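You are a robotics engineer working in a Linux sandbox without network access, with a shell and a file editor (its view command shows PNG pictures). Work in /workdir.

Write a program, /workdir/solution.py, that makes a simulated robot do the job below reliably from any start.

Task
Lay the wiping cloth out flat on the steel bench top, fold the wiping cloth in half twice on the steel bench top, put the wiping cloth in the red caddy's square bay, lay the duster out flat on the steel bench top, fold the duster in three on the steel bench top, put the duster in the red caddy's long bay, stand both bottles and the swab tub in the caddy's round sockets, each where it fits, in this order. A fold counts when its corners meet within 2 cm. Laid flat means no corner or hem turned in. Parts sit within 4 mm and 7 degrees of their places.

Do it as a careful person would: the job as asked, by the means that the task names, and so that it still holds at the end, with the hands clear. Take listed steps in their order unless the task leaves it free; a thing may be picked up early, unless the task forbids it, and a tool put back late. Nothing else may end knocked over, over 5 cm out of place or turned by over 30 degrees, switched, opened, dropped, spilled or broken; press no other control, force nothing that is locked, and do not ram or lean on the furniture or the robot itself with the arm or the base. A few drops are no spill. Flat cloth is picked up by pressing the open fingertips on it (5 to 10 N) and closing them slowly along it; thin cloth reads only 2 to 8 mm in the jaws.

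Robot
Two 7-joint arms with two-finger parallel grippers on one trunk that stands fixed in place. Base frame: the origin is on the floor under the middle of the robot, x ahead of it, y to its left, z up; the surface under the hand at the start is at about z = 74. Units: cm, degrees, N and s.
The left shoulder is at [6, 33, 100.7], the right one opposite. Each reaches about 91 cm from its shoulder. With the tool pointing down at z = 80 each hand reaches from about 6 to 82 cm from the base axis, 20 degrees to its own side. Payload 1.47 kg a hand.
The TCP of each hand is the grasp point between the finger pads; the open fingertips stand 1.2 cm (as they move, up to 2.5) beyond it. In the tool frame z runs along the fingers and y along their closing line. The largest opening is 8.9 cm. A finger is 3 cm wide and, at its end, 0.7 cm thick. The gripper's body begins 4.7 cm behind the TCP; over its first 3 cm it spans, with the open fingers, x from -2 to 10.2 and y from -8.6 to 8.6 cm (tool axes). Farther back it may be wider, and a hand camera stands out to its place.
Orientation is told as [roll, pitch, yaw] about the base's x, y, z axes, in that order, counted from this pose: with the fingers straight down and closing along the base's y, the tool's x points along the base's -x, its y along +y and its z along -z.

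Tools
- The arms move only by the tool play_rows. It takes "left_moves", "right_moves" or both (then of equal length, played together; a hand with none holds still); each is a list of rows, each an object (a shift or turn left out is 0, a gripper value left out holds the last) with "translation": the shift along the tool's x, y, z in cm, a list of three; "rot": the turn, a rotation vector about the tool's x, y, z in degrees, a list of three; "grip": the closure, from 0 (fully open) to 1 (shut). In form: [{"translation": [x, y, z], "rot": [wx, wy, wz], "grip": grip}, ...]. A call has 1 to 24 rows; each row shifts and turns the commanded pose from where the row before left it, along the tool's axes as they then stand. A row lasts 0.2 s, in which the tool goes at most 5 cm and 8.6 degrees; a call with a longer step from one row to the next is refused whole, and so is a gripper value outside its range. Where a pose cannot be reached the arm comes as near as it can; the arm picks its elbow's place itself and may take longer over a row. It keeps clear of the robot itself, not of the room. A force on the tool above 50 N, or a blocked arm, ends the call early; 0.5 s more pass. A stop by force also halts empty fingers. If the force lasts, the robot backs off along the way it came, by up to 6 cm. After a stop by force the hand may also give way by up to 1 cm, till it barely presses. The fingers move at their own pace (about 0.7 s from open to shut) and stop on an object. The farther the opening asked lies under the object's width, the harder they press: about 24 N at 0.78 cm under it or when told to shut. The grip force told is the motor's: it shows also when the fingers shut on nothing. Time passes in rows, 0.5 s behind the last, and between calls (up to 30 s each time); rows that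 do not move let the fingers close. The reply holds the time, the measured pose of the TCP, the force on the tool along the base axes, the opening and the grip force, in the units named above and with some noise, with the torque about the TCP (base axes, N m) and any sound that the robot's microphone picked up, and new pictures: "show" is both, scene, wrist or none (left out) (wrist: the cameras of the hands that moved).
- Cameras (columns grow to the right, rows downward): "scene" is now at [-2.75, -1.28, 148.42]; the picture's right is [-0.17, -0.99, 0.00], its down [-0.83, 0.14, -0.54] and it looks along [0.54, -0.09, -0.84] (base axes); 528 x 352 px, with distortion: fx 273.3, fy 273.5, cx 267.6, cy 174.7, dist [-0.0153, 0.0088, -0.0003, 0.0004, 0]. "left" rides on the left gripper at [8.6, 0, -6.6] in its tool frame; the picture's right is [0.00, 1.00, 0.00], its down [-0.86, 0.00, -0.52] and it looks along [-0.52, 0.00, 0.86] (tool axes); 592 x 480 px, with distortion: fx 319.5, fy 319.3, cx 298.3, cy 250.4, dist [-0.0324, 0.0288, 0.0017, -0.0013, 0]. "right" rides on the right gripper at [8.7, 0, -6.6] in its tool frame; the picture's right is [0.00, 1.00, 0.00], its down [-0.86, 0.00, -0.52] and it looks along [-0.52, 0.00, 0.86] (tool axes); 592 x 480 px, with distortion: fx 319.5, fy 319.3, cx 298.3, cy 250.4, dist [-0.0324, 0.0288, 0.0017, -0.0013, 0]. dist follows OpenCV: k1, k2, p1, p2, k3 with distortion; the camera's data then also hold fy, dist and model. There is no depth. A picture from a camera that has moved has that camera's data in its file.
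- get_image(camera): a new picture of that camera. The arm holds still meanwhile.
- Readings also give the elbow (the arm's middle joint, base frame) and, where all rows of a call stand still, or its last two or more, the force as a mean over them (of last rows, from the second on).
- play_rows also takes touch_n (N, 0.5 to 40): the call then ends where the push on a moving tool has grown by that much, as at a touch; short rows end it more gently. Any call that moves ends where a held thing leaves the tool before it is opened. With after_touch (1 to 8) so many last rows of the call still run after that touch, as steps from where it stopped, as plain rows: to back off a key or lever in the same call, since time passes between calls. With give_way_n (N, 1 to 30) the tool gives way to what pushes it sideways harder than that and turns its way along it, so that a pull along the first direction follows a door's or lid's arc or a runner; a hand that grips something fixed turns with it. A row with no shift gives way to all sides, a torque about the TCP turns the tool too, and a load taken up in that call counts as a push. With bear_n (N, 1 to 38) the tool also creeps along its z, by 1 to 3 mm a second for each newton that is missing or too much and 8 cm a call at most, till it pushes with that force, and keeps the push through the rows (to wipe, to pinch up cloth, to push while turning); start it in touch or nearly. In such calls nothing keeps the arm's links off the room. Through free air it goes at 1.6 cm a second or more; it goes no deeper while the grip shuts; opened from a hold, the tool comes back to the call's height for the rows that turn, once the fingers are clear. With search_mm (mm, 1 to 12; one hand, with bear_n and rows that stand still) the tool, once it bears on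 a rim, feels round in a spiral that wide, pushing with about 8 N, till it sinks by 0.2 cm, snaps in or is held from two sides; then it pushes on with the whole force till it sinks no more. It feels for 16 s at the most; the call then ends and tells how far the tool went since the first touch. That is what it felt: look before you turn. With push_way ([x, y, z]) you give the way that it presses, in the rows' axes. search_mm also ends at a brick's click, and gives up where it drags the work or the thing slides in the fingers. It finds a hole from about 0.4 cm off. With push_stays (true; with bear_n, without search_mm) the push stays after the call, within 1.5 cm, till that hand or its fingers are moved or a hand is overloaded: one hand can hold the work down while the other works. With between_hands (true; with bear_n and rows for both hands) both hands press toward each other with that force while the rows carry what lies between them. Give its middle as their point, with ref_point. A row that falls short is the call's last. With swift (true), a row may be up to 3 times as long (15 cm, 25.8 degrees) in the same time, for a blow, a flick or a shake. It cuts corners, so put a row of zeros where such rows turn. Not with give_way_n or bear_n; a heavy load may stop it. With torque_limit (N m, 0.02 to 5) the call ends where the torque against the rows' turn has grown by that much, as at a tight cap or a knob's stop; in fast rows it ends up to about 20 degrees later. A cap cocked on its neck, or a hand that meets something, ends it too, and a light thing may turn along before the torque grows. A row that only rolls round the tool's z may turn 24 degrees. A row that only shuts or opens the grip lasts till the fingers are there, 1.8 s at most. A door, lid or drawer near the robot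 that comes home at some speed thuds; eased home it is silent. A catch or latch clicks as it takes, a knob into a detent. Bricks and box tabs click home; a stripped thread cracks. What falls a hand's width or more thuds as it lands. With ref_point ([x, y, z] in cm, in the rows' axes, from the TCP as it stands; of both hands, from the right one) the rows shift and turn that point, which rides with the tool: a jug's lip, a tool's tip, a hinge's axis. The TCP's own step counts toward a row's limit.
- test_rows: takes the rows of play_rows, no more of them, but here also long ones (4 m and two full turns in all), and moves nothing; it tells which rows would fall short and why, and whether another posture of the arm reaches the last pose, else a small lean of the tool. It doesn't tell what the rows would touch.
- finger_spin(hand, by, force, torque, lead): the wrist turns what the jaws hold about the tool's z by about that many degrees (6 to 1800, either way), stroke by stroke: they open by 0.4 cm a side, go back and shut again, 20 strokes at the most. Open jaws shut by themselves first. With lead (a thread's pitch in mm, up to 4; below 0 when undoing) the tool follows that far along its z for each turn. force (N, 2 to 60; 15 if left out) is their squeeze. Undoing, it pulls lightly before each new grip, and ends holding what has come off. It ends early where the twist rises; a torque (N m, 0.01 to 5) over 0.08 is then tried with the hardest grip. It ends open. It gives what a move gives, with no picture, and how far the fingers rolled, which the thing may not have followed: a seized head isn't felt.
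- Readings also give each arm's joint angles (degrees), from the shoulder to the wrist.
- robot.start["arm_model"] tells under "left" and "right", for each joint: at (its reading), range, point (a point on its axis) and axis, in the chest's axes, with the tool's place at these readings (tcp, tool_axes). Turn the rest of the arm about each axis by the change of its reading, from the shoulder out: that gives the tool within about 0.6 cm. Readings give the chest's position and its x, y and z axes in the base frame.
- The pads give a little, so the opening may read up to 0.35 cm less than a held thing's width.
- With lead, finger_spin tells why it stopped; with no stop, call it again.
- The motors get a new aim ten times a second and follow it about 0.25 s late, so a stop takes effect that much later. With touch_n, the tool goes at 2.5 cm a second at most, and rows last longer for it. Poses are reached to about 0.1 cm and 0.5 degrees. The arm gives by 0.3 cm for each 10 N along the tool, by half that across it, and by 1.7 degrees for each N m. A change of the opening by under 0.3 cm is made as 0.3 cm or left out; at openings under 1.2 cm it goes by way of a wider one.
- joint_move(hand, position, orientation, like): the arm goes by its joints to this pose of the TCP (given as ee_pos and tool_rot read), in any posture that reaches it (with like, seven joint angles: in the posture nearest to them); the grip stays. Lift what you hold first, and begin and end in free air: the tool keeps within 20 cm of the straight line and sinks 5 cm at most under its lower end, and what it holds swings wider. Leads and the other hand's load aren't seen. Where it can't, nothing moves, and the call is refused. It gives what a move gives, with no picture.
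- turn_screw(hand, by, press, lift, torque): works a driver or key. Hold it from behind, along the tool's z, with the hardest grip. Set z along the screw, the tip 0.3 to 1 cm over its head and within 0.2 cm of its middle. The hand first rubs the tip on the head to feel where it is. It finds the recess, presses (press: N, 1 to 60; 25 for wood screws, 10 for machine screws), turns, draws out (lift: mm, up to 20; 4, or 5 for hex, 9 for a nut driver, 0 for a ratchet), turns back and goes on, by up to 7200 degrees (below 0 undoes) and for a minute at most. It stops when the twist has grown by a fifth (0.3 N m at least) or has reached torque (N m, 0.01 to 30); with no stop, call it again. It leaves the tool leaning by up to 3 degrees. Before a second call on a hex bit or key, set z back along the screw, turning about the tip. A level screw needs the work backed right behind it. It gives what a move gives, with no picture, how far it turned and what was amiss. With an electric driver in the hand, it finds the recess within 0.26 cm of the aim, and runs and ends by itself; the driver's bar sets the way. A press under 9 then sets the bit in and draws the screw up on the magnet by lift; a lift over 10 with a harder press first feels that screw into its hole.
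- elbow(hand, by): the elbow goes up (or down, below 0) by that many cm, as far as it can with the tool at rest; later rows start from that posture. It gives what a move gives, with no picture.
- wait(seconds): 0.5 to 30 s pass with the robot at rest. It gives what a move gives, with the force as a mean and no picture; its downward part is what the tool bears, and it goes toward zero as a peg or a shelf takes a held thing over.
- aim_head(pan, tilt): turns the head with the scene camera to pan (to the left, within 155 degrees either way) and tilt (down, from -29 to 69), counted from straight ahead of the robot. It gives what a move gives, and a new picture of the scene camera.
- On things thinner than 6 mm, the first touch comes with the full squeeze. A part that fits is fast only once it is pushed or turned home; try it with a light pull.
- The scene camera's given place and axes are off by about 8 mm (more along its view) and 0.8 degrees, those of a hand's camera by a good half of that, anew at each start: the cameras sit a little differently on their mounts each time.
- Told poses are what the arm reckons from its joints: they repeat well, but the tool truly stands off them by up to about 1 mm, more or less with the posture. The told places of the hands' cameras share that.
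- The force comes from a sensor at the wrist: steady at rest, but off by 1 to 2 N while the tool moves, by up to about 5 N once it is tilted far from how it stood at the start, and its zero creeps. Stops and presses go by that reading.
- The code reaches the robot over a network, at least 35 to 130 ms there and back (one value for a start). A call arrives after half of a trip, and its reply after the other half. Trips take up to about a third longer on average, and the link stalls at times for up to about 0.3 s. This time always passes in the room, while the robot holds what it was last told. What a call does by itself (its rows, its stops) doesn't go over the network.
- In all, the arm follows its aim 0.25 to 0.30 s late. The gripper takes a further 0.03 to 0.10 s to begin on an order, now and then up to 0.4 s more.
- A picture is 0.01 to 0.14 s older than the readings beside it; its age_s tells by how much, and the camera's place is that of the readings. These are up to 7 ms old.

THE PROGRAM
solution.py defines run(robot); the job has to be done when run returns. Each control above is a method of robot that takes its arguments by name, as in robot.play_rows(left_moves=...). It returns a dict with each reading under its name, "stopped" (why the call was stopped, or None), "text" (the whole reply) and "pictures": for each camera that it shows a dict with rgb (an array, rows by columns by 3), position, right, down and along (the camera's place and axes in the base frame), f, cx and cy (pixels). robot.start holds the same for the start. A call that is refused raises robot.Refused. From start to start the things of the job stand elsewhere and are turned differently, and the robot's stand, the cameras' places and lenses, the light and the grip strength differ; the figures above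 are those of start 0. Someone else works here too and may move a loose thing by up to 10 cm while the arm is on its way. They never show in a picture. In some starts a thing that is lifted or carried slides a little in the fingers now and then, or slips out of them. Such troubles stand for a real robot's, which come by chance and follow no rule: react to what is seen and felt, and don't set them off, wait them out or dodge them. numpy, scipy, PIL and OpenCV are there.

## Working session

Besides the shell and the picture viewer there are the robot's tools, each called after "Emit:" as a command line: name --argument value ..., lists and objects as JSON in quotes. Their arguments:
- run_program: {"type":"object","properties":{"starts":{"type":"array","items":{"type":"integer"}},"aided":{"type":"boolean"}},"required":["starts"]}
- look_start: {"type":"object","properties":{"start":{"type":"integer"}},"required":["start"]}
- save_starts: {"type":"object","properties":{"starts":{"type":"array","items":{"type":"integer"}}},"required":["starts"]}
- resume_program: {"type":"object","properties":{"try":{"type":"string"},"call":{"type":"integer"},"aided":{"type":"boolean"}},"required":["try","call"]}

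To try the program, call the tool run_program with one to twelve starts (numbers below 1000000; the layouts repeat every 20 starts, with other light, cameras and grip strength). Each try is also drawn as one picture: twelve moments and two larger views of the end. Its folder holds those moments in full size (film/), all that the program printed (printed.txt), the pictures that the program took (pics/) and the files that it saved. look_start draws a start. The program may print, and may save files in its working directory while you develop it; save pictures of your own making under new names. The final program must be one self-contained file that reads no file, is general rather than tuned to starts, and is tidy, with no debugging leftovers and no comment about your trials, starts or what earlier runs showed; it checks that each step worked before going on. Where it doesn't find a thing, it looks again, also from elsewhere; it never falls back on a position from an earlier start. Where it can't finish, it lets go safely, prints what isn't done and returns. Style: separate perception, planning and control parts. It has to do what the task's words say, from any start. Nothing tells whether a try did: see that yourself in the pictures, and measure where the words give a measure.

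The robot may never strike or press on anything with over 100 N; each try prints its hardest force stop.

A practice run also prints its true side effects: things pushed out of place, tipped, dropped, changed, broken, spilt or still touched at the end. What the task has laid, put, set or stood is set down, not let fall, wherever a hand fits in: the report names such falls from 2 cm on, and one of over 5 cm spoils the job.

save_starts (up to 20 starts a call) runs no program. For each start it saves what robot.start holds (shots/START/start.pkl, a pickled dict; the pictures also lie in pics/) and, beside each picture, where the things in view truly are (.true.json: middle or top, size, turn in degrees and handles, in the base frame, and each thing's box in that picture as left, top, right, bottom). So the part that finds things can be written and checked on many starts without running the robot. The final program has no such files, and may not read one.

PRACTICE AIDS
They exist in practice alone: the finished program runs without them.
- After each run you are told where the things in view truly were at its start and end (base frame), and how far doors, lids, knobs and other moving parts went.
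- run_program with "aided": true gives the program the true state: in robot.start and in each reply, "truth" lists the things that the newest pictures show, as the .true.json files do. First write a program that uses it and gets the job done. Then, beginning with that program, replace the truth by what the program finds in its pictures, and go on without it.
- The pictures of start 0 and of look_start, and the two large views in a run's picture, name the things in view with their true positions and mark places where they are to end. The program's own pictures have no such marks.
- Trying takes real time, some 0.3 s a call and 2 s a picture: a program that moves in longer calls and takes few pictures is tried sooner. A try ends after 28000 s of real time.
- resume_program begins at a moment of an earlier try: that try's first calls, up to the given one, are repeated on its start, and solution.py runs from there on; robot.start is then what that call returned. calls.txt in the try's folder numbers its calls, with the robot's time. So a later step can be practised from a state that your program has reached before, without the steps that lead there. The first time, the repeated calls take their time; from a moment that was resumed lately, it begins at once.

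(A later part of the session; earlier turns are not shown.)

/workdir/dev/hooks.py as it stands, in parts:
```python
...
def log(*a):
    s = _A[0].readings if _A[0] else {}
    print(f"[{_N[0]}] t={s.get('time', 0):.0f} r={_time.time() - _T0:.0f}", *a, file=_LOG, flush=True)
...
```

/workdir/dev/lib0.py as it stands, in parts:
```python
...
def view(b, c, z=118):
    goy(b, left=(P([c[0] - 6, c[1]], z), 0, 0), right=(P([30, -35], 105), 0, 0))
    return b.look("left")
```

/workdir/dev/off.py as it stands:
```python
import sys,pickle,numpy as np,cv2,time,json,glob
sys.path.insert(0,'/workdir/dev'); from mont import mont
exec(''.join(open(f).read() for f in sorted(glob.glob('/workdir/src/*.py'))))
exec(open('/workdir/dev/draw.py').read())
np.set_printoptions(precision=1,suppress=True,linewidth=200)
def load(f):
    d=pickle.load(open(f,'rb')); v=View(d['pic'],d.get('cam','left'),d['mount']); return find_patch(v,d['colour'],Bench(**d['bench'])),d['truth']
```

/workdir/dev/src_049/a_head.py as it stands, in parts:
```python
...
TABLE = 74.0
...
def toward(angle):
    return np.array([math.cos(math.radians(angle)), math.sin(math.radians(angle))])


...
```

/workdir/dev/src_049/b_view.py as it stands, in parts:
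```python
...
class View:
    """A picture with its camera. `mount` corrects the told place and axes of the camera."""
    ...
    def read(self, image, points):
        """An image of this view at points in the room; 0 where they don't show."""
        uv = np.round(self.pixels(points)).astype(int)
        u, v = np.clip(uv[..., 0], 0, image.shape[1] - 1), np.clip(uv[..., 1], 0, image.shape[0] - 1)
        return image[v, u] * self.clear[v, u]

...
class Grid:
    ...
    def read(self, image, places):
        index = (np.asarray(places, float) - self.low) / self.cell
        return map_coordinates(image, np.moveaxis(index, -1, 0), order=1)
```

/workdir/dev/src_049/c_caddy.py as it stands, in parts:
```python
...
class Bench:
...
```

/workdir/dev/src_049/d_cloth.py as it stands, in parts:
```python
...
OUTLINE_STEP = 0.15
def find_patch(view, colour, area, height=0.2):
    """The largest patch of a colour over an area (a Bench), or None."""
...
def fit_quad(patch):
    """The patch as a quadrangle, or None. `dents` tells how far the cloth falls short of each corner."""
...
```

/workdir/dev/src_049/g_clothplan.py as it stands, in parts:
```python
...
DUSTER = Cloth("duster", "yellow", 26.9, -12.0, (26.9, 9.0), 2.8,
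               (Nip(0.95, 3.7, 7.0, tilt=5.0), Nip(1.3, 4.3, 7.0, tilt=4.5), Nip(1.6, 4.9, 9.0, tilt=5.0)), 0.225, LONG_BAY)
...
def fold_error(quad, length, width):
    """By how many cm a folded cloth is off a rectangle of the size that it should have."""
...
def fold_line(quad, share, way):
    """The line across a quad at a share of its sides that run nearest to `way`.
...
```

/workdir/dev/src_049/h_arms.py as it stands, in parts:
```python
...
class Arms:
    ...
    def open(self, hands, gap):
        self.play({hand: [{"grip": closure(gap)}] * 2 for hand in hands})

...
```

```bash
cd /workdir; cat > dev/m1.py <<'EOF'
import cv2,numpy as np,glob,re
ims=[]
for s in (145,144,153,150,142,140,141,146):
    ls=[l for l in open(f'runs/049_start{s}/log.txt') if 'JUDGE' in l and 'across' in l]
    n=int(re.match(r'\[(\d+)\]',ls[0])[1])
    fs=sorted(glob.glob(f'runs/049_start{s}/pics/*_left.png'))
    off={145:22,144:20,153:20,150:18,142:20,140:25,141:17,146:24}[s]
    f=min(fs,key=lambda f:abs(int(f.split('/')[-1][:3])-(n+off)))
    im=cv2.imread(f)[60:400,110:490].copy()
    cv2.putText(im,f'{s} {f[-12:-9]}',(5,20),0,0.7,(0,0,255),2); ims.append(im)
cv2.imwrite('dev/m1.png',np.vstack([np.hstack(ims[:4]),np.hstack(ims[4:])]))
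EOF
python3 dev/m1.py; grep -B3 -A8 "held thing left" runs/04[5-9]_start*/log.txt | grep -E "stopped in row|JUDGE|> smooth" | grep -v follow: | cut -c6-150 | head -50; grep -n "def smooth" -A32 src/h_arms.py; grep -n "def sweep_free" -A14 src/h_arms.py;  grep -n "def flap_strokes" -A10 src/*.py
```

```text
045_start79/log.txt-[34] t=323 r=104 > smooth 0h 1h
045_start79/log.txt:[37] t=329 r=122    ! stopped in row 3 (left hand): the held thing left the tool; the commanded pose is now the measured one
045_start79/log.txt-[43] t=339 r=133 JUDGE 0.81 len 26.2 25.8 across [8.7 8.4] along [0.5 0.1] z [0.1 0.4 0.4 1.1]
046_start104/log.txt:[107] t=210 r=366    ! stopped in row 20 (left hand): the held thing left the tool; the commanded pose is now the measured o
046_start104/log.txt:[110] t=214 r=373 RAISE Setback the wiping cloth had to be put down: stopped in row 20 (left hand): the held thing left the 
046_start104/log.txt-[120] t=233 r=391 > smooth 0p 1p
046_start104/log.txt-[149] t=300 r=500 JUDGE 0.51 pairs [ 0.9  1.1 29.5 29.3 29.9 28.9] z [0.9 0.7 0.1 1. ]
046_start105/log.txt:[62] t=106 r=172    ! stopped in row 8 (left hand): the held thing left the tool; the commanded pose is now the measured one
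046_start105/log.txt:[67] t=117 r=197 RAISE Setback the wiping cloth had to be put down: stopped in row 8 (left hand): the held thing left the to
046_start105/log.txt-[96] t=178 r=316 > smooth 2h 3p
046_start105/log.txt:[99] t=185 r=333    ! stopped in row 3 (left hand): the held thing left the tool; the commanded pose is now the measured one
046_start105/log.txt-[106] t=194 r=342 > smooth 0p 3h
046_start105/log.txt-[115] t=210 r=367 > smooth 2h 3p
046_start105/log.txt:[118] t=216 r=382    ! stopped in row 3 (left hand): the held thing left the tool; the commanded pose is now the measured on
046_start105/log.txt-[145] t=274 r=510 > smooth 3p 0p
046_start105/log.txt-[155] t=292 r=530 > smooth 2p 1p
046_start105/log.txt-[363] t=718 r=1492 > smooth 1h 2h
046_start105/log.txt:[366] t=725 r=1510    ! stopped in row 3 (left hand): the held thing left the tool; the commanded pose is now the measured o
046_start105/log.txt-[371] t=733 r=1518 JUDGE 0.74 len 26.2 25.8 across [7.6 8.2] along [-0.1 -0.4] z [0.1 0.7 1.3 0.7]
046_start105/log.txt-[385] t=762 r=1578 > smooth 0h 3h
046_start105/log.txt-[394] t=779 r=1607 JUDGE 1.01 len 25.4 26.4 across [7. 7.] along [-1.1  0.1] z [2.5 0.2 1.2 1.2]
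046_start106/log.txt:[171] t=349 r=791    ! stopped in row 20 (right hand): the held thing left the tool; the commanded pose is now the measured 
046_start106/log.txt:[174] t=353 r=801 RAISE Setback the wiping cloth had to be put down: stopped in row 20 (right hand): the held thing left the
046_start107/log.txt-[419] t=852 r=1770 > smooth 1h 0h
046_start107/log.txt:[422] t=858 r=1786    ! stopped in row 3 (right hand): the held thing left the tool; the commanded pose is now the measured 
046_start107/log.txt-[427] t=866 r=1791 JUDGE 0.92 len 25.5 25.3 across [8.8 6.6] along [ 0.2 -0.1] z [1.1 0.8 1.2 0.3]
046_start107/log.txt-[441] t=896 r=1832 > smooth 2h 3h
046_start107/log.txt-[449] t=909 r=1850 JUDGE 0.69 len 26.1 26.1 across [7.  6.2] along [-0.1 -0.1] z [1.  1.  1.3 0.3]
046_start107/log.txt:[494] t=991 r=1962    ! stopped in row 8 (right hand): the held thing left the tool; the commanded pose is now the measured 
046_start119/log.txt:[191] t=400 r=795    ! stopped in row 3 (right hand): the held thing left the tool; the commanded pose is now the measured o
046_start119/log.txt-[193] t=404 r=810    ! stopped stopped in row 13 (right hand): the force on the tool passed its limit at 56 N (the readings 
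046_start119/log.txt-[419] t=937 r=1964 > smooth 2h 1h
046_start119/log.txt:[422] t=944 r=1977    ! stopped in row 3 (left hand): the held thing left the tool; the commanded pose is now the measured o
046_start119/log.txt-[431] t=963 r=1990 > smooth 2h 1h
046_start119/log.txt:[434] t=969 r=2003    ! stopped in row 3 (left hand): the held thing left the tool; the commanded pose is now the measured o
046_start119/log.txt-[443] t=989 r=2021 > smooth 2h 1h
046_start119/log.txt:[446] t=996 r=2036    ! stopped in row 3 (left hand): the held thing left the tool; the commanded pose is now the measured o
046_start121/log.txt-[348] t=745 r=1669 > smooth 1h 0h
046_start121/log.txt:[351] t=751 r=1690    ! stopped in row 3 (left hand): the held thing left the tool; the commanded pose is now the measured o
046_start121/log.txt-[356] t=758 r=1697 JUDGE 1.19 len 26.2 25.7 across [7.6 8.8] along [1.5 1. ] z [0.5 0.2 0.2 0.3]
046_start121/log.txt-[369] t=783 r=1748 > smooth 2h 3h
046_start121/log.txt-[377] t=799 r=1772 JUDGE 1.16 len 26.1 26.0 across [6.6 6.7] along [1.  0.9] z [1.3 1.4 0.5 0.3]
046_start128/log.txt-[305] t=630 r=1337 > smooth 0h 3h
046_start128/log.txt:[308] t=637 r=1359    ! stopped in row 3 (left hand): the held thing left the tool; the commanded pose is now the measured o
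046_start128/log.txt-[313] t=645 r=1368 JUDGE 0.92 len 26.1 25.9 across [7.3 8.5] along [-0.7 -0.9] z [0.4 1.6 0.8 1. ]
046_start128/log.txt-[327] t=676 r=1434 > smooth 1h 2h
046_start128/log.txt-[335] t=691 r=1466 JUDGE 1.04 len 26.5 25.7 across [6.6 6.9] along [-0.5 -1.3] z [0.2 1.4 0.5 0.4]
046_start128/log.txt:[380] t=778 r=1622    ! stopped in row 6 (right hand): the held thing left the tool; the commanded pose is now the measured 
046_start130/log.txt-[264] t=546 r=1117 > smooth 0h 3h
046_start130/log.txt:[267] t=553 r=1136    ! stopped in row 3 (left hand): the held thing left the tool; the commanded pose is now the measured o
208:    def smooth(self, poses, strokes, force=7.0, tilt=1.2):
209-        """Hold cloth down with one finger of each hand and stroke it outward with the other by opening the hands.
210-
211-        The hands first draw the cloth between them straight; they `tilt` so that the holding finger presses harder."""
212-        self._onto_cloth({hand: pose.but(lean=pose.lean + tilt * strokes[hand].way) for hand, pose in poses.items()},
213-                         TABLE + 0.1)
214-        middle = np.mean([pose.xy for pose in poses.values()], axis=0)
215-        draw = {hand: ([pose.gap] * 3, 0.6 * unit(pose.xy - middle)) for hand, pose in poses.items()}
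216-        spread = {hand: (np.linspace(poses[hand].gap, stroke.gap, 9)[1:], stroke.way * (stroke.gap - poses[hand].gap) / 2)
217-                  for hand, stroke in strokes.items()}
218-        self._bear(force, draw, spread)
219-        self.rise(poses, 6.0)
220-
221-    def unpinch(self, hands, gap, force=5.0, top=TABLE):
222-        """Let go by opening the fingers while they press on the cloth, which draws out the pinched ridge."""
223-        self._onto_cloth(self.poses(hands), top)
224-        self._bear(force, dict.fromkeys(hands, (np.linspace(0, gap, 7)[1:], (0, 0))))
225-        self.rise(hands)
226-
227-    def unpinch_tips(self, outward):
228-        """Let go of pinched tips. The inner fingers draw the cloth back from them, so that they can't tip over
229-        and tuck under, and then take out the slack."""
230-        self._onto_cloth(self.poses(outward), max(max(self.pose(hand).tip[2] for hand in outward) - 1.5, TABLE + 0.1))
231-        self._bear(5.0, *({hand: (gaps, shift * way) for hand, way in outward.items()}
232-                          for gaps, shift in ((np.linspace(0, 4.0, 7)[1:], -2.0), ([4.0] * 3, -2.0), ([4.0] * 6, 6.3))))
233-        self.rise(outward)
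234-
235-    def sweep_free(self, gap, shift, up):
236-        """Let go with both hands of what stands up between the fingers, and brush it over."""
237-        self.open(HANDS, gap)
238-        self.follow([{hand: pose.moved(shift, up) for hand, pose in self.poses().items()}], step=1.0)
239-        self.rise(HANDS)
240-
235:    def sweep_free(self, gap, shift, up):
236-        """Let go with both hands of what stands up between the fingers, and brush it over."""
237-        self.open(HANDS, gap)
238-        self.follow([{hand: pose.moved(shift, up) for hand, pose in self.poses().items()}], step=1.0)
239-        self.rise(HANDS)
240-
241-    def let_go(self, hands, gap):
242-        """Let go by opening the fingers where they are."""
243-        self.open(hands, gap)
244-        self.rise(hands)
245-
246-    def feel_down(self, hand, z, force=3.0):
247-        """Lower a hand until it touches something, to z at the lowest. Returns the height of its tip."""
248-        self.follow([{hand: self.pose(hand).raised_to(z)}], step=0.3, touch_n=force)
249-        return self.pose(hand).tip[2]
src/g_clothplan.py:299:def flap_strokes(first, second, way):
src/g_clothplan.py-300-    """Strokes from both ends of a fold over its flap, which lies toward `way`."""
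src/g_clothplan.py-301-    line = unit(second - first)
src/g_clothplan.py-302-    strokes = [Stroke(end + 9.0 * way, end + 3.0 * inward + 3.0 * way, unit(way - 0.25 * inward), 8.6, 0.0)
src/g_clothplan.py-303-               for end, inward in ((first, line), (second, -line))]
src/g_clothplan.py-304-    return by_side(*strokes, lambda stroke: stroke.start)
src/g_clothplan.py-305-
src/g_clothplan.py-306-
src/g_clothplan.py-307-def stroke_poses(strokes):
src/g_clothplan.py-308-    return easiest_grips({hand: pinch_poses(hand, stroke.start, stroke.way, 1.0) for hand, stroke in strokes.items()})
src/g_clothplan.py-309-
```

View /workdir/dev/m1.png

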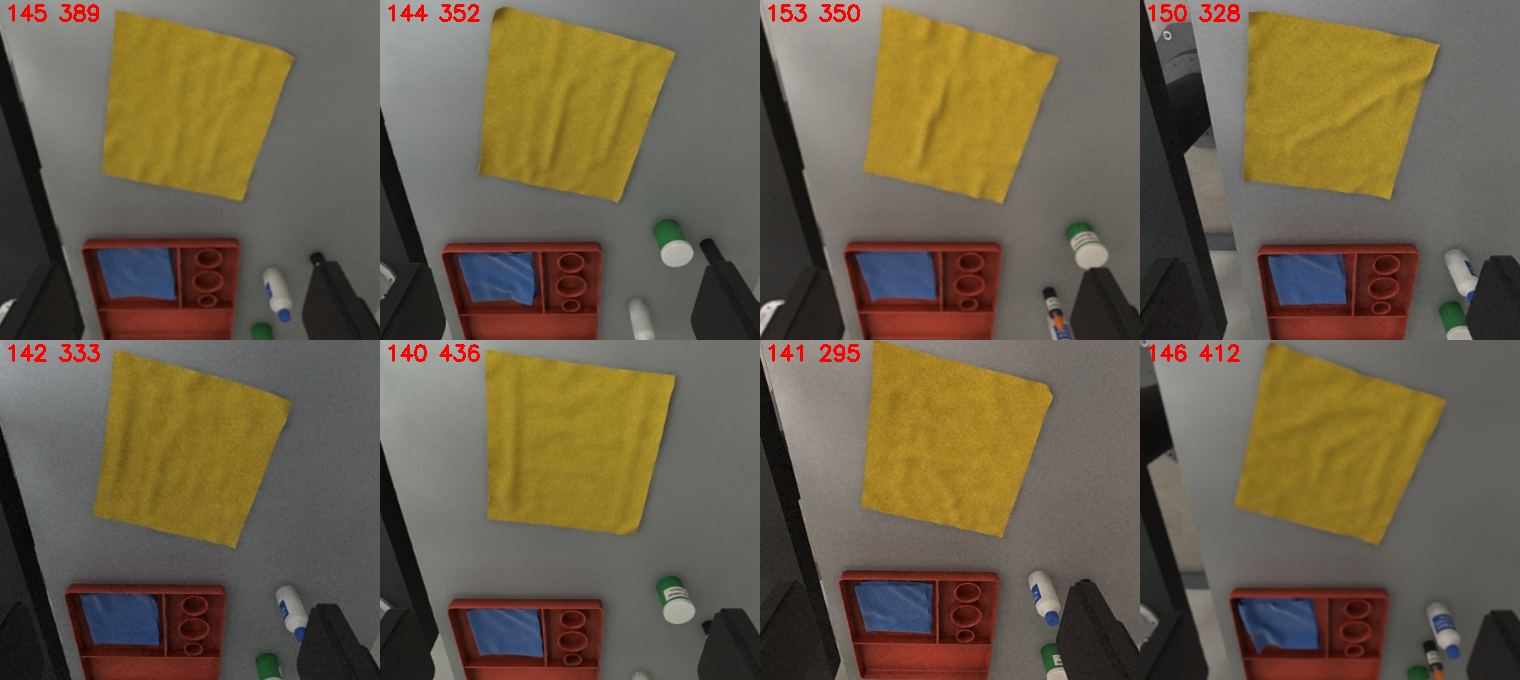

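```bash
cd /workdir; cat > dev/m1.py <<'EOF'
import cv2,numpy as np,glob,re
ims=[]
for s,k in ((145,389),(144,352),(153,350),(150,328),(142,333),(140,436),(141,295),(146,412)):
    fs=sorted(glob.glob(f'runs/049_start{s}/pics/*_left.png'))
    fs=[f for f in fs if int(f.split('/')[-1][:3])>k]
    f=fs[1]
    im=cv2.imread(f)[70:330,150:450].copy()
    g=cv2.GaussianBlur(im[:,:,2],(0,0),1.0).astype(float)
    m=(im[:,:,2].astype(int)-im[:,:,0]>60)&(im[:,:,1]>90)
    g=np.clip((g-np.median(g[m]))*5+128,0,255).astype(np.uint8)
    im=cv2.resize(np.where(m[...,None],g[...,None],im),None,fx=1.3,fy=1.3)
    cv2.putText(im,f'{s} {f[-12:-9]}',(5,20),0,0.7,(0,0,255),2); ims.append(im)
cv2.imwrite('dev/m1.png',np.vstack([np.hstack(ims[:4]),np.hstack(ims[4:])]))
EOF
python3 dev/m1.py; grep -n "def flap_path" -A16 src/*.py; grep -n "def lift_hem" -A24 src/h_arms.py; for s in 145 153 144; do grep -B14 -m1 "JUDGE.*across" runs/049_start$s/log.txt | cut -c1-210; done
```

```text
src/g_clothplan.py:287:def flap_path(held, way, radius, height):
src/g_clothplan.py-288-    """Poses that carry a hem over in an arc that ends at a height. The hands then lean, so that the hem isn't bent."""
src/g_clothplan.py-289-    hinge = np.mean([pose.xy for pose in held.values()], axis=0) + radius * way
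src/g_clothplan.py-290-    path = []
src/g_clothplan.py-291-    for angle in (150, 125, 105, 90, 75, 60, 45, 30, 15, 0):
src/g_clothplan.py-292-        along, up = radius * toward(angle)
src/g_clothplan.py-293-        along = along if angle < 90 else 0.85 * along
src/g_clothplan.py-294-        poses = carried(held, at(hinge + along * way, TABLE + up + np.interp(angle, [0, 90], [height, 0.6])))
src/g_clothplan.py-295-        path.append({hand: pose.but(lean=pose.lean - np.interp(angle, [15, 105], [40, 0]) * way) for hand, pose in poses.items()})
src/g_clothplan.py-296-    return path
src/g_clothplan.py-297-
src/g_clothplan.py-298-
src/g_clothplan.py-299-def flap_strokes(first, second, way):
src/g_clothplan.py-300-    """Strokes from both ends of a fold over its flap, which lies toward `way`."""
src/g_clothplan.py-301-    line = unit(second - first)
src/g_clothplan.py-302-    strokes = [Stroke(end + 9.0 * way, end + 3.0 * inward + 3.0 * way, unit(way - 0.25 * inward), 8.6, 0.0)
src/g_clothplan.py-303-               for end, inward in ((first, line), (second, -line))]
192:    def lift_hem(self, grips, out, nip, top=TABLE + 0.2):
193-        """Pin cloth with the inner fingertips and turn its edge up between the fingers. Tells whether every hand holds it."""
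194-        self._onto_cloth(grips, top)
195-        self.play({hand: [{}] * 6 for hand in grips}, bear_n=nip.force)
196-        self.play({hand: self.rows(hand, hem_turning(self.pose(hand), out, nip)) + [{}] * 2 for hand in grips})
197-        self.rise(grips, 1.5)
198-        return self.hold_cloth(grips)
199-
200-    def squeeze(self, hand):
201-        """Shut a hand on cloth that stands up between its fingers. Returns the opening."""
202-        self.play({hand: [{"grip": closure(gap)} for gap in np.linspace(self.opening(hand), 0, 6)[1:]] + [{}] * 3})
203-        return self.opening(hand)
204-
205-    def hold_cloth(self, hands):
206-        return all(self.opening(hand) > 0.04 for hand in hands)
207-
208-    def smooth(self, poses, strokes, force=7.0, tilt=1.2):
209-        """Hold cloth down with one finger of each hand and stroke it outward with the other by opening the hands.
210-
211-        The hands first draw the cloth between them straight; they `tilt` so that the holding finger presses harder."""
212-        self._onto_cloth({hand: pose.but(lean=pose.lean + tilt * strokes[hand].way) for hand, pose in poses.items()},
213-                         TABLE + 0.1)
214-        middle = np.mean([pose.xy for pose in poses.values()], axis=0)
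215-        draw = {hand: ([pose.gap] * 3, 0.6 * unit(pose.xy - middle)) for hand, pose in poses.items()}
216-        spread = {hand: (np.linspace(poses[hand].gap, stroke.gap, 9)[1:], stroke.way * (stroke.gap - poses[hand].gap) / 2)
[316] t=661 r=1255 pinched (8.0,) [0.2, 0.24]
[319] t=666 r=1266 taut 22.5 0.2 0.24
[330] t=694 r=1318 SEE yellow area 0.96 open 0.98 top 75.8 sides [26.8 26.1 26.3 26.3] dents [0.3 0.5 0.5 0.8] wav 0.2 skew 0.3 short [1.2 0.4 0.2 1.8] z [1.5 0.2 0.1 1.8] unev 1.37 l
[334] t=700 r=1326 > smooth 0p 3p
[343] t=714 r=1348 SEE yellow area 0.97 open 0.99 top 75.5 sides [26.8 26.2 26.7 26.4] dents [0.3 0.4 0.  0.5] wav 0.2 skew 0.1 short [0.8 0.4 0.2 0.8] z [1.4 0.2 0.1 1.5] unev 0.55 l
[346] t=720 r=1355 SEE yellow area 0.97 open 0.99 top 75.5 sides [26.5 26.2 27.  26.4] dents [0.4 0.2 0.6 0.3] wav 0.2 skew 0.1 short [1.  0.4 0.2 0.7] z [1.4 0.2 0.1 1.5] unev 0.65 r
[346] t=720 r=1355 FLAT yellow (0.99, array([0.8, 0.4, 0.2, 0.8]), array([1.4, 0.2, 0.1, 1.5]))
[351] t=730 r=1371    pressed l z 0.08 tilt 2.30 F 6.4 M -29
[351] t=730 r=1371    pressed r z 0.12 tilt 2.30 F 7.8 M -13
[353] t=734 r=1384 pinched (0.8,) [0.24, 0.24]
[359] t=748 r=1421 > smooth 0h 3h
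[362] t=754 r=1445    ! stopped in row 3 (left hand): the held thing left the tool; the commanded pose is now the measured one
[362] t=754 r=1445    follow: stopped in row 3 (left hand): the held thing left the tool;  goal {'left': (array([50.8, 27.6, 79.2]), 271), 'right': (array([45.4,  4.5, 79.2]), 243)} | l tip [50.7 27.6 78.1] yaw
[367] t=760 r=1452 SEE yellow area 0.62 open 0.64 top 76.3 sides [26.9 17.1 26.2 17.1] dents [0.2 0.7 0.  0.6] wav 0.3 skew 0.4 short [0.8 1.8 3.  0.7] z [1.4 0.6 2.3 1.5] unev 7.45 l
[367] t=760 r=1452 JUDGE 0.96 len 25.5 25.0 across [14.8 14. ] along [0.9 0.4] z [0.6 2.3 1.5 1.4]
[270] t=570 r=1076 > smooth 0p 3p
[279] t=586 r=1092 SEE yellow area 0.96 open 0.98 top 74.9 sides [26.4 26.2 26.9 25.8] dents [0.  0.  0.2 0.1] wav 0.2 skew 1.4 short [0.2 0.3 0.7 0.2] z [0.1 0.1 0.8 0.1] unev 0.78 l
[282] t=591 r=1095 > smooth 1p 2p
[290] t=606 r=1111 SEE yellow area 0.96 open 0.98 top 74.9 sides [26.3 26.2 27.  25.8] dents [0.1 0.  0.2 0.2] wav 0.2 skew 1.4 short [0.3 0.3 0.5 0.2] z [0.1 0.1 0.8 0.1] unev 0.77 l
[293] t=611 r=1114 SEE yellow area 0.95 open 0.98 top 74.9 sides [26.5 26.1 26.8 25.7] dents [0.3 0.  0.3 0.2] wav 0.3 skew 1.5 short [0.3 0.3 0.4 0.3] z [0.1 0.1 0.8 0.1] unev 0.86 r
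[297] t=621 r=1120 > smooth 0p 3p
[306] t=638 r=1137 SEE yellow area 0.96 open 0.98 top 75.1 sides [26.4 26.1 26.9 25.7] dents [0.1 0.  0.2 0.2] wav 0.2 skew 1.3 short [0.2 0.3 0.5 0.4] z [0.1 0.1 0.8 0.1] unev 0.81 l
[309] t=643 r=1140 SEE yellow area 0.95 open 0.98 top 75.1 sides [26.7 26.  26.7 25.6] dents [0.2 0.  0.4 0.2] wav 0.2 skew 1.2 short [0.3 0.2 0.4 0.4] z [0.1 0.1 0.8 0.1] unev 0.89 r
[309] t=643 r=1140 FLAT yellow (0.98, array([0.2, 0.3, 0.5, 0.4]), array([0.1, 0.1, 0.8, 0.1]))
[314] t=653 r=1147    pressed l z 0.08 tilt 2.60 F 5.2 M -11
[314] t=653 r=1147    pressed r z 0.00 tilt 2.30 F 6.5 M -13
[316] t=658 r=1155 pinched (0.8,) [0.24, 0.24]
[322] t=670 r=1172 > smooth 1h 2h
[330] t=684 r=1192 SEE yellow area 0.71 open 0.71 top 76.4 sides [27.3 19.7 26.2 18.3] dents [0.2 0.  0.  0. ] wav 0.3 skew 0.1 short [6.  0.3 0.3 6.5] z [0.5 0.1 0.8 1. ] unev 6.20 l
[330] t=684 r=1192 JUDGE 1.68 len 26.3 26.7 across [12.5 12.9] along [-0.3  0.2] z [0.1 0.8 1.  0.5]
[282] t=574 r=1158 SEE yellow area 0.95 open 0.97 top 75.4 sides [26.8 25.9 26.6 26.3] dents [1.9 0.3 0.7 0.5] wav 0.2 skew 0.3 short [0.4 2.9 0.9 1.9] z [0.6 1.  1.4 1.2] unev 1.85 l
[286] t=582 r=1164 > smooth 1p 2p
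[295] t=597 r=1180 SEE yellow area 0.95 open 0.97 top 75.7 sides [26.8 25.7 26.6 26. ] dents [0.7 0.  0.8 0.5] wav 0.2 skew 0.1 short [0.4 0.7 0.5 1.9] z [0.6 1.7 1.1 1.2] unev 1.33 l
[299] t=603 r=1183 > smooth 0p 3p
[308] t=619 r=1198 SEE yellow area 0.96 open 0.98 top 75.7 sides [26.6 25.9 26.8 26.2] dents [0.7 0.  0.2 0.1] wav 0.2 skew 0.3 short [0.2 0.7 0.4 1. ] z [0.5 1.7 1.1 1.3] unev 0.71 l
[311] t=624 r=1202 SEE yellow area 0.96 open 0.98 top 75.7 sides [26.3 25.9 27.  26.2] dents [0.1 0.  0.6 0.2] wav 0.2 skew 0.2 short [0.5 0.7 0.1 0.9] z [0.5 1.7 1.1 1.3] unev 0.69 r
[311] t=624 r=1202 FLAT yellow (0.98, array([0.2, 0.7, 0.4, 1. ]), array([0.5, 1.7, 1.1, 1.3]))
[316] t=635 r=1211    pressed l z 0.12 tilt 2.40 F 6.9 M -28
[316] t=635 r=1211    pressed r z 0.11 tilt 2.10 F 7.6 M -25
[318] t=639 r=1221 pinched (0.8,) [0.23, 0.2]
[324] t=651 r=1246 > smooth 0h 3h
[327] t=657 r=1260    ! stopped in row 3 (right hand): the held thing left the tool; the commanded pose is now the measured one
[327] t=657 r=1260    follow: stopped in row 3 (right hand): the held thing left the tool; goal {'left': (array([53.7, 13. , 79.3]), 271), 'right': (array([48.5, -9.9, 79.1]), 243)} | l tip [53.7 13.  77.4] yaw
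[332] t=663 r=1265 SEE yellow area 0.62 open 0.63 top 76.6 sides [26.7 16.8 26.5 17. ] dents [0.5 0.4 0.  0.2] wav 0.3 skew 0.1 short [0.1 4.1 9.2 1. ] z [0.5 1.7 0.7 1.3] unev 8.16 l
[332] t=663 r=1265 JUDGE 1.23 len 21.0 26.0 across [13.8  7. ] along [-0.8  4.2] z [1.7 0.7 1.3 0.5]
```

View /workdir/dev/m1.png

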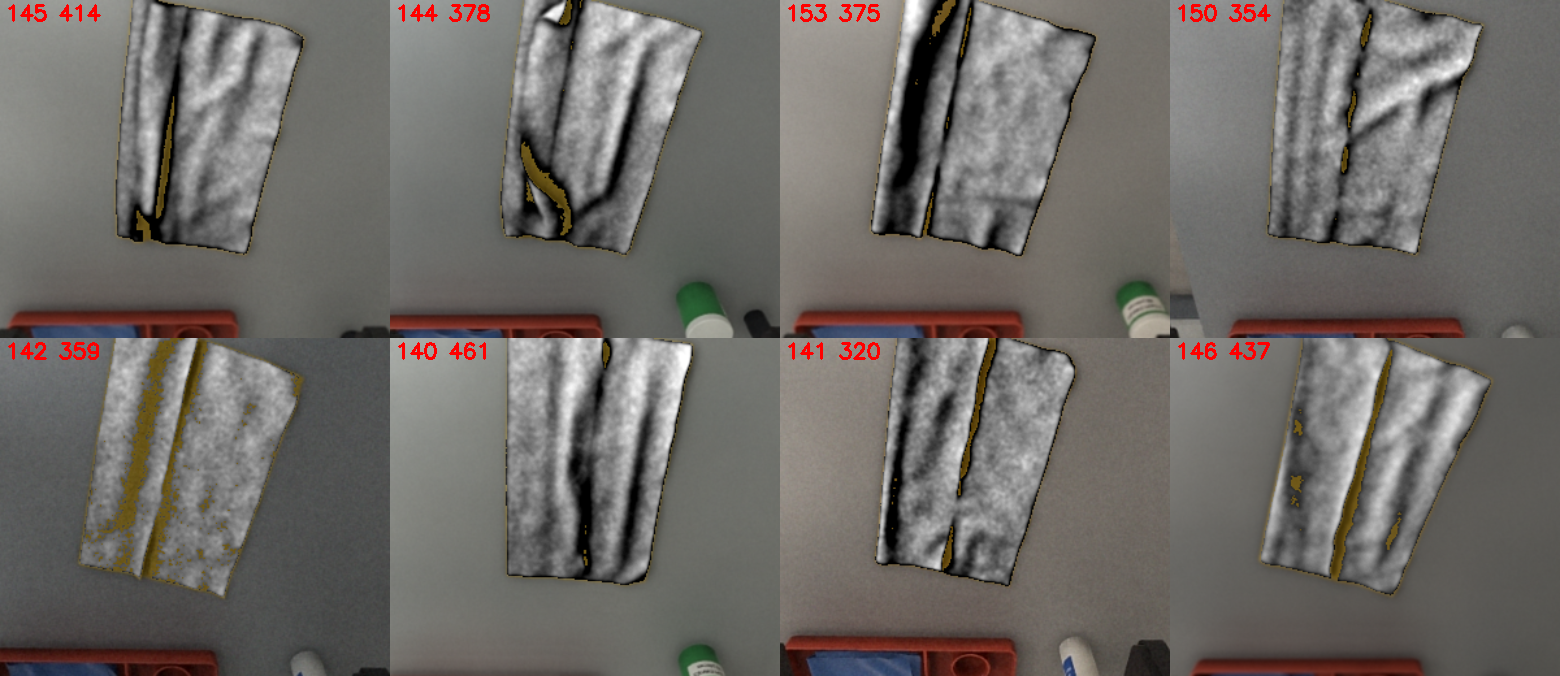

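```bash
cd /workdir; cat src/b_view.py | head -90; sed -n 1,125p src/d_cloth.py; grep -n "def fold_line" -A14 src/*.py; cat runs/049_start145/pics/414_left.json | head -c 600; ls dev/*.py | tr '\n' ' '; grep -n "def load\|def picture\|View(" dev/*.py | head
```

```text
# ================================================================ perception

# Lowest and highest hue, and least purity.
COLOURS = {"red": (-15, 14, 0.32), "orange": (16, 30, 0.32), "yellow": (31, 62, 0.32), "green": (75, 165, 0.2),
           "blue": (200, 245, 0.32)}


class View:
    """A picture with its camera. `mount` corrects the told place and axes of the camera."""

    def __init__(self, picture, camera, mount=np.zeros(6)):
        self.camera = camera
        self.lens = np.array([[picture["f"], 0, picture["cx"]],
                              [0, picture.get("fy", picture["f"]), picture["cy"]], [0, 0, 1.0]])
        self.distortion = np.array(picture.get("dist", np.zeros(5)), float)
        self.told_place = np.array(picture["position"], float)
        self.told_axes = np.column_stack([picture["right"], picture["down"], picture["along"]])
        self.remount(mount)

        rgb = cv2.GaussianBlur(np.asarray(picture["rgb"], np.float32), (0, 0), 0.7)
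        greys = rgb[::4, ::4].reshape(-1, 3)
        greys = greys[(np.ptp(greys, axis=1) < 0.25 * greys.max(1)) & (greys.max(1) > 45) & (greys.max(1) < 240)]
        self.level = 120.0
        if len(greys) > 200:
            rgb /= np.median(greys / greys.mean(1, keepdims=True), axis=0).astype(np.float32)
            self.level = float(np.median(greys))
        self.rgb = rgb
        self.shade = np.log(rgb + 20)
        self.bright = rgb.max(2)
        self.chroma = self.bright - rgb.min(2)
        self.purity = self.chroma / (self.bright + 15)
        self.hue = wrap(cv2.cvtColor(rgb / 255, cv2.COLOR_RGB2HSV)[..., 0], about=150)
        self.clear = self._uncovered()

    def remount(self, mount):
        self.place = self.told_place + self.told_axes @ mount[:3]
        self.axes = self.told_axes @ Rotation.from_rotvec(mount[3:], degrees=True).as_matrix()

    def _uncovered(self):
        """The part of the picture that is neither its border nor covered by the hand's fingers."""
        clear = np.zeros(self.bright.shape, bool)
        clear[3:-3, 3:-3] = True
        if self.camera in HANDS:
            dark = (self.bright < 0.55 * self.level) & (self.purity < 0.3)
            dark[:int(self.lens[1, 2])] = False
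            dark = cv2.morphologyEx(dark.astype(np.uint8), cv2.MORPH_OPEN, disc(3))
            clear &= cv2.dilate(cv2.morphologyEx(dark, cv2.MORPH_CLOSE, disc(8)), disc(4)) == 0
        return clear

    def coloured(self, colour):
        """A mask of one colour whose border lies where the colour has faded by half."""
        low, high, purity = COLOURS[colour]
        in_hue = (self.hue > low) & (self.hue < high)
        core = cv2.morphologyEx((in_hue & (self.purity > purity)).astype(np.uint8), cv2.MORPH_OPEN, disc(1))
        strongest = cv2.dilate(self.chroma * core, disc(2))
        fringe = in_hue & (strongest > 0) & (self.chroma > 0.5 * strongest)
        return (fringe | (cv2.erode(core, disc(1)) > 0)).astype(np.uint8)

    def rays(self, pixels):
        flat = cv2.undistortPoints(np.asarray(pixels, float).reshape(-1, 1, 2), self.lens, self.distortion)
        return np.column_stack([flat[:, 0], np.ones(len(flat))])

    def hit(self, rays, z):
        """Where rays, given in the camera's axes, meet the level plane at height z."""
        way = rays @ self.axes.T
        return self.place[:2] + way[:, :2] * ((z - self.place[2]) / np.minimum(way[:, 2], -1e-3))[:, None]

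    def pixels(self, points):
        local = (np.asarray(points, float) - self.place) @ self.axes
        x, y = (np.clip(local[..., i] / np.maximum(local[..., 2], 1e-3), -2, 2) for i in (0, 1))
        k1, k2, p1, p2, k3 = self.distortion
        r2 = x * x + y * y
        gain = 1 + r2 * (k1 + r2 * (k2 + r2 * k3))
        u = x * gain + 2 * p1 * x * y + p2 * (r2 + 2 * x * x)
        v = y * gain + p1 * (r2 + 2 * y * y) + 2 * p2 * x * y
        return np.stack([u * self.lens[0, 0] + self.lens[0, 2], v * self.lens[1, 1] + self.lens[1, 2]], -1)

    def from_above(self, images, grid, z):
        """Images of this view as they lie on a level grid at height z; 0 outside of the picture."""
        uv = self.pixels(grid.points(z)).astype(np.float32)
        return [cv2.remap(image.astype(np.float32), uv[..., 0], uv[..., 1], cv2.INTER_LINEAR) for image in images]

    def read(self, image, points):
        """An image of this view at points in the room; 0 where they don't show."""
        uv = np.round(self.pixels(points)).astype(int)
        u, v = np.clip(uv[..., 0], 0, image.shape[1] - 1), np.clip(uv[..., 1], 0, image.shape[0] - 1)
        return image[v, u] * self.clear[v, u]

    def outline(self, mask):

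@dataclass
class Tip:
    """A point that stands out of a cloth's outline. `quality` tells how much it looks like a bare corner."""
    place: np.ndarray
    inward: np.ndarray
    index: int
    quality: float


@dataclass
class Patch:
    """A cloth as seen from above. The outline runs anticlockwise in even steps."""
    outline: np.ndarray
    area: float
    middle: np.ndarray
    whole: bool
    grid: Grid
    inside: np.ndarray
    creases: np.ndarray
    view: View

    def roughness(self, places):
        """The share of these places that shows a hem, fold or wrinkle."""
        return float(np.mean(self.grid.read(self.creases, places) > 0.09))

    def inner_places(self, depth):
        """Places on the cloth at least so far from its outline, or as far as there are any."""
        return self.grid.places(np.argwhere(self.inside > min(depth, 0.8 * self.inside.max()))[:, ::-1])

    def box(self):
        """Middle, direction of the longer side, length and width of the tightest rectangle."""
        middle, size, turn = cv2.minAreaRect(self.outline.astype(np.float32))
        return np.array(middle), toward(turn if size[0] > size[1] else turn + 90), max(size), min(size)


OUTLINE_STEP = 0.15


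def find_patch(view, colour, area, height=0.2):
    """The largest patch of a colour over an area (a Bench), or None."""
    grid = Grid(np.array([area.near, area.right]) - 4, np.array([area.far, area.left]) + 4, OUTLINE_STEP)
    mask, clear, shade = view.from_above([view.coloured(colour), view.clear, np.log(view.bright + 10)],
                                         grid, TABLE + height)
    mask = (cv2.GaussianBlur(mask, (0, 0), 0.8) > 0.5).astype(np.uint8)
    contours = cv2.findContours(cv2.morphologyEx(mask, cv2.MORPH_CLOSE, disc(2)),
                                cv2.RETR_EXTERNAL, cv2.CHAIN_APPROX_NONE)[0]
    contour = max(contours, key=cv2.contourArea, default=None)
    if contour is None or cv2.contourArea(contour) * grid.cell ** 2 < 45:
        return None
    inside = cv2.drawContours(np.zeros_like(mask), [contour], 0, 1, -1)
    depth = cv2.distanceTransform(inside, cv2.DIST_L2, 3)
    outline = even_outline(grid.places(contour[:, 0]))
    shade = cv2.GaussianBlur(shade, (0, 0), 1.3)
    creases = np.hypot(*np.gradient(shade)) / grid.cell * 0.5 * (depth > 4)
    return Patch(outline=outline, area=float(cv2.contourArea(outline.astype(np.float32))),
                 middle=grid.places(np.argwhere(inside).mean(0)[::-1]),
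                 whole=bool(clear[cv2.dilate(inside, disc(2)) > 0].min() > 0.5),
                 grid=grid, inside=depth * grid.cell, creases=creases, view=view)


def even_outline(points):
    """A closed line through the middles of a patch's outer cells, moved out onto its border and evenly spaced."""
    if cv2.contourArea(points.astype(np.float32), oriented=True) < 0:
        points = points[::-1]
    points = (np.roll(points, 1, 0) + 2 * points + np.roll(points, -1, 0)) / 4
    along = np.roll(points, -2, 0) - np.roll(points, 2, 0)
    points = points + 0.45 * OUTLINE_STEP * along[:, ::-1] * [1, -1] / np.maximum(np.hypot(*along.T), 1e-6)[:, None]
    return resampled(points)


def resampled(points, count=None):
    """Evenly spaced points on a closed line: so many, or else OUTLINE_STEP apart."""
    closed = np.vstack([points, points[:1]])
    length = np.concatenate([[0], np.cumsum(np.hypot(*np.diff(closed, axis=0).T))])
    stops = np.linspace(0, length[-1], count or round(length[-1] / OUTLINE_STEP), endpoint=False)
    return np.column_stack([np.interp(stops, length, closed[:, i]) for i in (0, 1)])


def fit_line(points):
    """A point on the best line, its direction from the first point to the last, and the points' scatter."""
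    middle = points.mean(0)
    _, spread, axes = np.linalg.svd(points - middle, full_matrices=False)
    return middle, axes[0] * np.sign(axes[0] @ (points[-1] - points[0]) + 1e-9), spread[1] / math.sqrt(len(points))


def crossing(first, second):
    (p, u), (q, v) = first[:2], second[:2]
    slant = across(u) @ v
    return p + u * (across(q - p) @ v) / slant if abs(slant) > 0.05 else (p + q) / 2


def find_tips(patch):
    """The points that stand out of the outline, best first."""
    line, count = patch.outline, len(patch.outline)
    reach = round(2.2 / OUTLINE_STEP)
    before, after = np.roll(line, reach, 0) - line, np.roll(line, -reach, 0) - line
    opening = np.degrees(np.arctan2(after[:, 0] * before[:, 1] - after[:, 1] * before[:, 0],
                                    (after * before).sum(1))) % 360
    tips = []
    for i in np.argsort(opening):
        if opening[i] > 150:
            break
        if opening[i] > opening[np.arange(i - reach, i + reach + 1) % count].min():
            continue
        arms = [fit_line(line[(i + way * np.arange(4, 27)) % count]) for way in (1, -1)]
        inward = unit(after[i] / apart(after[i], 0) + before[i] / apart(before[i], 0))
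        angle = math.degrees(math.acos(np.clip(arms[0][1] @ arms[1][1], -1, 1)))
        blunt = apart(crossing(*arms), line[i])
        fan = np.array([line[i] + r * toward(heading(inward) + a) for r in np.arange(1.2, 5.5, 0.3)
                        for a in np.linspace(-0.35, 0.35, 9) * min(angle, 100)])
        corner_like = math.exp(-((angle - 88) / 28) ** 2 - (blunt / 0.9) ** 2 - ((arms[0][2] + arms[1][2]) / 0.22) ** 2)
        quality = corner_like * (1 - 0.6 * min(1.0, 2.5 * patch.roughness(fan))) + 0.002 * (150 - opening[i])
        tips.append(Tip(line[i], inward, int(i), quality))
    return sorted(tips, key=lambda tip: -tip.quality)


@dataclass
class Quad:
    """Four straight sides fitted to an outline; the corners run anticlockwise."""
    corners: np.ndarray
    dents: np.ndarray
    waviness: float

    @property
src/g_clothplan.py:269:def fold_line(quad, share, way):
src/g_clothplan.py-270-    """The line across a quad at a share of its sides that run nearest to `way`.
src/g_clothplan.py-271-
src/g_clothplan.py-272-    Returns its two ends, the way that those sides truly run, and their length."""
src/g_clothplan.py-273-    options = []
src/g_clothplan.py-274-    for k in range(4):
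src/g_clothplan.py-275-        a, b, c, d = np.roll(quad.corners, k, 0)
src/g_clothplan.py-276-        options.append((a + share * (d - a), b + share * (c - b), unit(d - a + c - b), (apart(a, d) + apart(b, c)) / 2))
src/g_clothplan.py-277-    return max(options, key=lambda option: option[2] @ way)
src/g_clothplan.py-278-
src/g_clothplan.py-279-
src/g_clothplan.py-280-def hem_grips(first, second, out, nip):
src/g_clothplan.py-281-    """Two grips that straddle a hem at its ends, or None."""
src/g_clothplan.py-282-    line = unit(second - first)
src/g_clothplan.py-283-    spots = by_side(first + 2.2 * line, second - 2.2 * line)
{"position": [50.62, 29.87, 118.13], "right": [1.0, -0.0034, -0.0006], "down": [-0.0026, -0.8559, 0.5172], "along": [-0.0022, -0.5172, -0.8559], "f": 319.5, "cx": 298.3, "cy": 250.4, "fy": 319.3, "dist": [-0.0324, 0.0288, 0.0017, -0.0013, 0], "model": "radial", "age_s": 0.033}dev/b2.py dev/bench1.py dev/blue.py dev/bluestat.py dev/bluestat2.py dev/brief.py dev/cal1.py dev/cal2.py dev/classes.py dev/cloth1.py dev/corners.py dev/curls.py dev/dents.py dev/draw.py dev/e1.py dev/e10.py dev/e11.py dev/e12.py dev/e13.py dev/e14.py dev/e15.py dev/e16.py dev/e2.py dev/e3.py dev/e4.py dev/e5.py dev/e6.py dev/e7.py dev/e8.py dev/e9.py dev/flapstat.py dev/flow.py dev/hem.py dev/hooks.py dev/hooks_029.py dev/hues.py dev/irons.py dev/kin.py dev/layers.py dev/lib0.py dev/lib1.py dev/look1.py dev/m1.py dev/m2.py dev/m3.py dev/m4.py dev/m5.py dev/mm.py dev/mock.py dev/mock4.py dev/mockh.py dev/mont.py dev/n1.py dev/n10.py dev/n11.py dev/n12.py dev/n13.py dev/n14.py dev/n2.py dev/n3.py dev/n4.py dev/n5.py dev/n6.py dev/n7.py dev/n8.py dev/n8_main.py dev/n9.py dev/off.py dev/pick.py dev/r1.py dev/sheet.py dev/spreads.py dev/t.py dev/t_lying.py dev/tent.py dev/tolstat.py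 dev/tri.py dev/zoom.py dev/bench1.py:7:    v=View(d['shots'][9]['pic'],'scene',m['scene']); g=Grid(np.array([10,-85]),np.array([115,100]),.4)
dev/bench1.py:9:st=pickle.load(open(f'shots/15/start.pkl','rb')); v=View(st['pictures']['scene'],'scene'); ims.append(np.clip(v.from_above([v.rgb],g,TABLE)[0][::-1,::-1,::-1],0,255).astype(np.uint8))
dev/cal1.py:7:    d=pickle.load(open(f'runs/012_start{s}/shots.pkl','rb')); V=[View(sh['pic'],sh['cam']) for sh in d['shots']]
dev/cal2.py:20:    d=pickle.load(open(f'runs/012_start{s}/shots.pkl','rb')); V=[View(sh['pic'],sh['cam']) for sh in d['shots']]
dev/classes.py:15:            p=find_patch(View(D['pic'],D.get('cam','left'),D['mount']),D['colour'],Bench(**D['bench']),0.2); q=fit_quad(p)
dev/cloth1.py:8:    v=View(pic,'scene')
dev/cloth1.py:22:    v=View(st['pictures']['left'],'left')
dev/corners.py:3:    d=pickle.load(open(f,'rb')); v=View(d['pic'],d.get('cam','left'),d['mount']); C=np.array(d['truth']['own_corners']); out=[]
dev/look1.py:6:    d=pickle.load(open(f'runs/012_start{s}/shots.pkl','rb')); sh=d['shots'][k]; v=View(sh['pic'],sh['cam'])
dev/off.py:6:def load(f):
```

```bash
cd /workdir; ls runs/049_start145 | head -30 | tr '\n' ' '; sed -n 1,16p dev/classes.py | cut -c1-200; cat > dev/hemline.py <<'EOF'
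import glob,pickle,sys,numpy as np,cv2
exec(''.join(open(f).read() for f in sorted(glob.glob('src/*.py'))))
from multiprocessing import Pool
def hem_line(patch, quad, out):
    first, second, out, length = fold_line(quad, 1.0, out)
    depths = np.arange(0.8, length - 0.8, OUTLINE_STEP)
    res=[]
    for low, high in ((0.03,0.12),(0.12, 0.3), (0.4, 0.6), (0.7, 0.88),(0.88,0.97)):
        ends = first + np.linspace(low, high, 16)[:, None] * (second - first)
        points = ends[:, None] - depths[:, None] * out
        shade = np.log(patch.view.read(patch.view.bright, np.dstack([points, np.full(points.shape[:2], TABLE + 0.6)])) + 10).mean(0)
        dark = cv2.morphologyEx(shade[None].astype(np.float32), cv2.MORPH_BLACKHAT, np.ones((1, 17), np.uint8))[0]
        res.append((depths[np.argmax(dark)]/length, dark.max()))
    return np.array(res),length
def one(f):
    D=pickle.load(open(f,'rb'))
    if not isinstance(D,dict) or D.get('colour')!='yellow' or 'truth' not in D: return
    C=np.array(D['truth']['own_corners'])
    d=sorted(np.linalg.norm(C[i,:2]-C[j,:2]) for i in range(4) for j in range(i))
    if d[1]>17 or d[2]<17: return
    p=find_patch(View(D['pic'],D.get('cam','left'),D['mount']),'yellow',Bench(**D['bench']),0.2); q=p and fit_quad(p)
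    if not q or fold_error(q,26.9,26.9*.68)>2.5: return
    r,L=hem_line(p,q,-toward(DUSTER.heading))
    return f[5:],np.round(d[:3],1),round(L,1),np.round(r[:,0],2),np.round(r[:,1],2)
if __name__=='__main__':
    fs=sorted(glob.glob('runs/04[4-9]_start*/*.pkl'))
    print(len(fs))
    with Pool(8) as P:
        for r in P.imap(one,fs,8):
            if r: print(*r)
EOF
timeout 100 python3 dev/hemline.py
```

```text
calls.txt dbg film film.png log.txt pics printed.txt solution.py import sys,re,glob; exec(open('/workdir/dev/off.py').read())
rows=[]
for run in sys.argv[1].split(','):
  for d in sorted(glob.glob(f'/workdir/runs/{run}_start*')):
    irons=0
    for l in open(d+'/log.txt'):
        m=re.match(r'\[(\d+)\] t=(\d+) r=(\d+) (.*)',l)
        if not m: continue
        n,t,r,x=m.groups()
        if x.startswith(('> spread','> push','> put')): irons=0
        if x.startswith('> smooth'): irons+=1
        if x.startswith('SEE') and irons>=1 and float(re.search(r'area (\S+)',x)[1])>.9:
            D=pickle.load(open(f'{d}/dbg/{int(n):04d}.pkl','rb')); T=D['truth']
            if not T: continue
            p=find_patch(View(D['pic'],D.get('cam','left'),D['mount']),D['colour'],Bench(**D['bench']),0.2); q=fit_quad(p)
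            if q is None: continue
0
```

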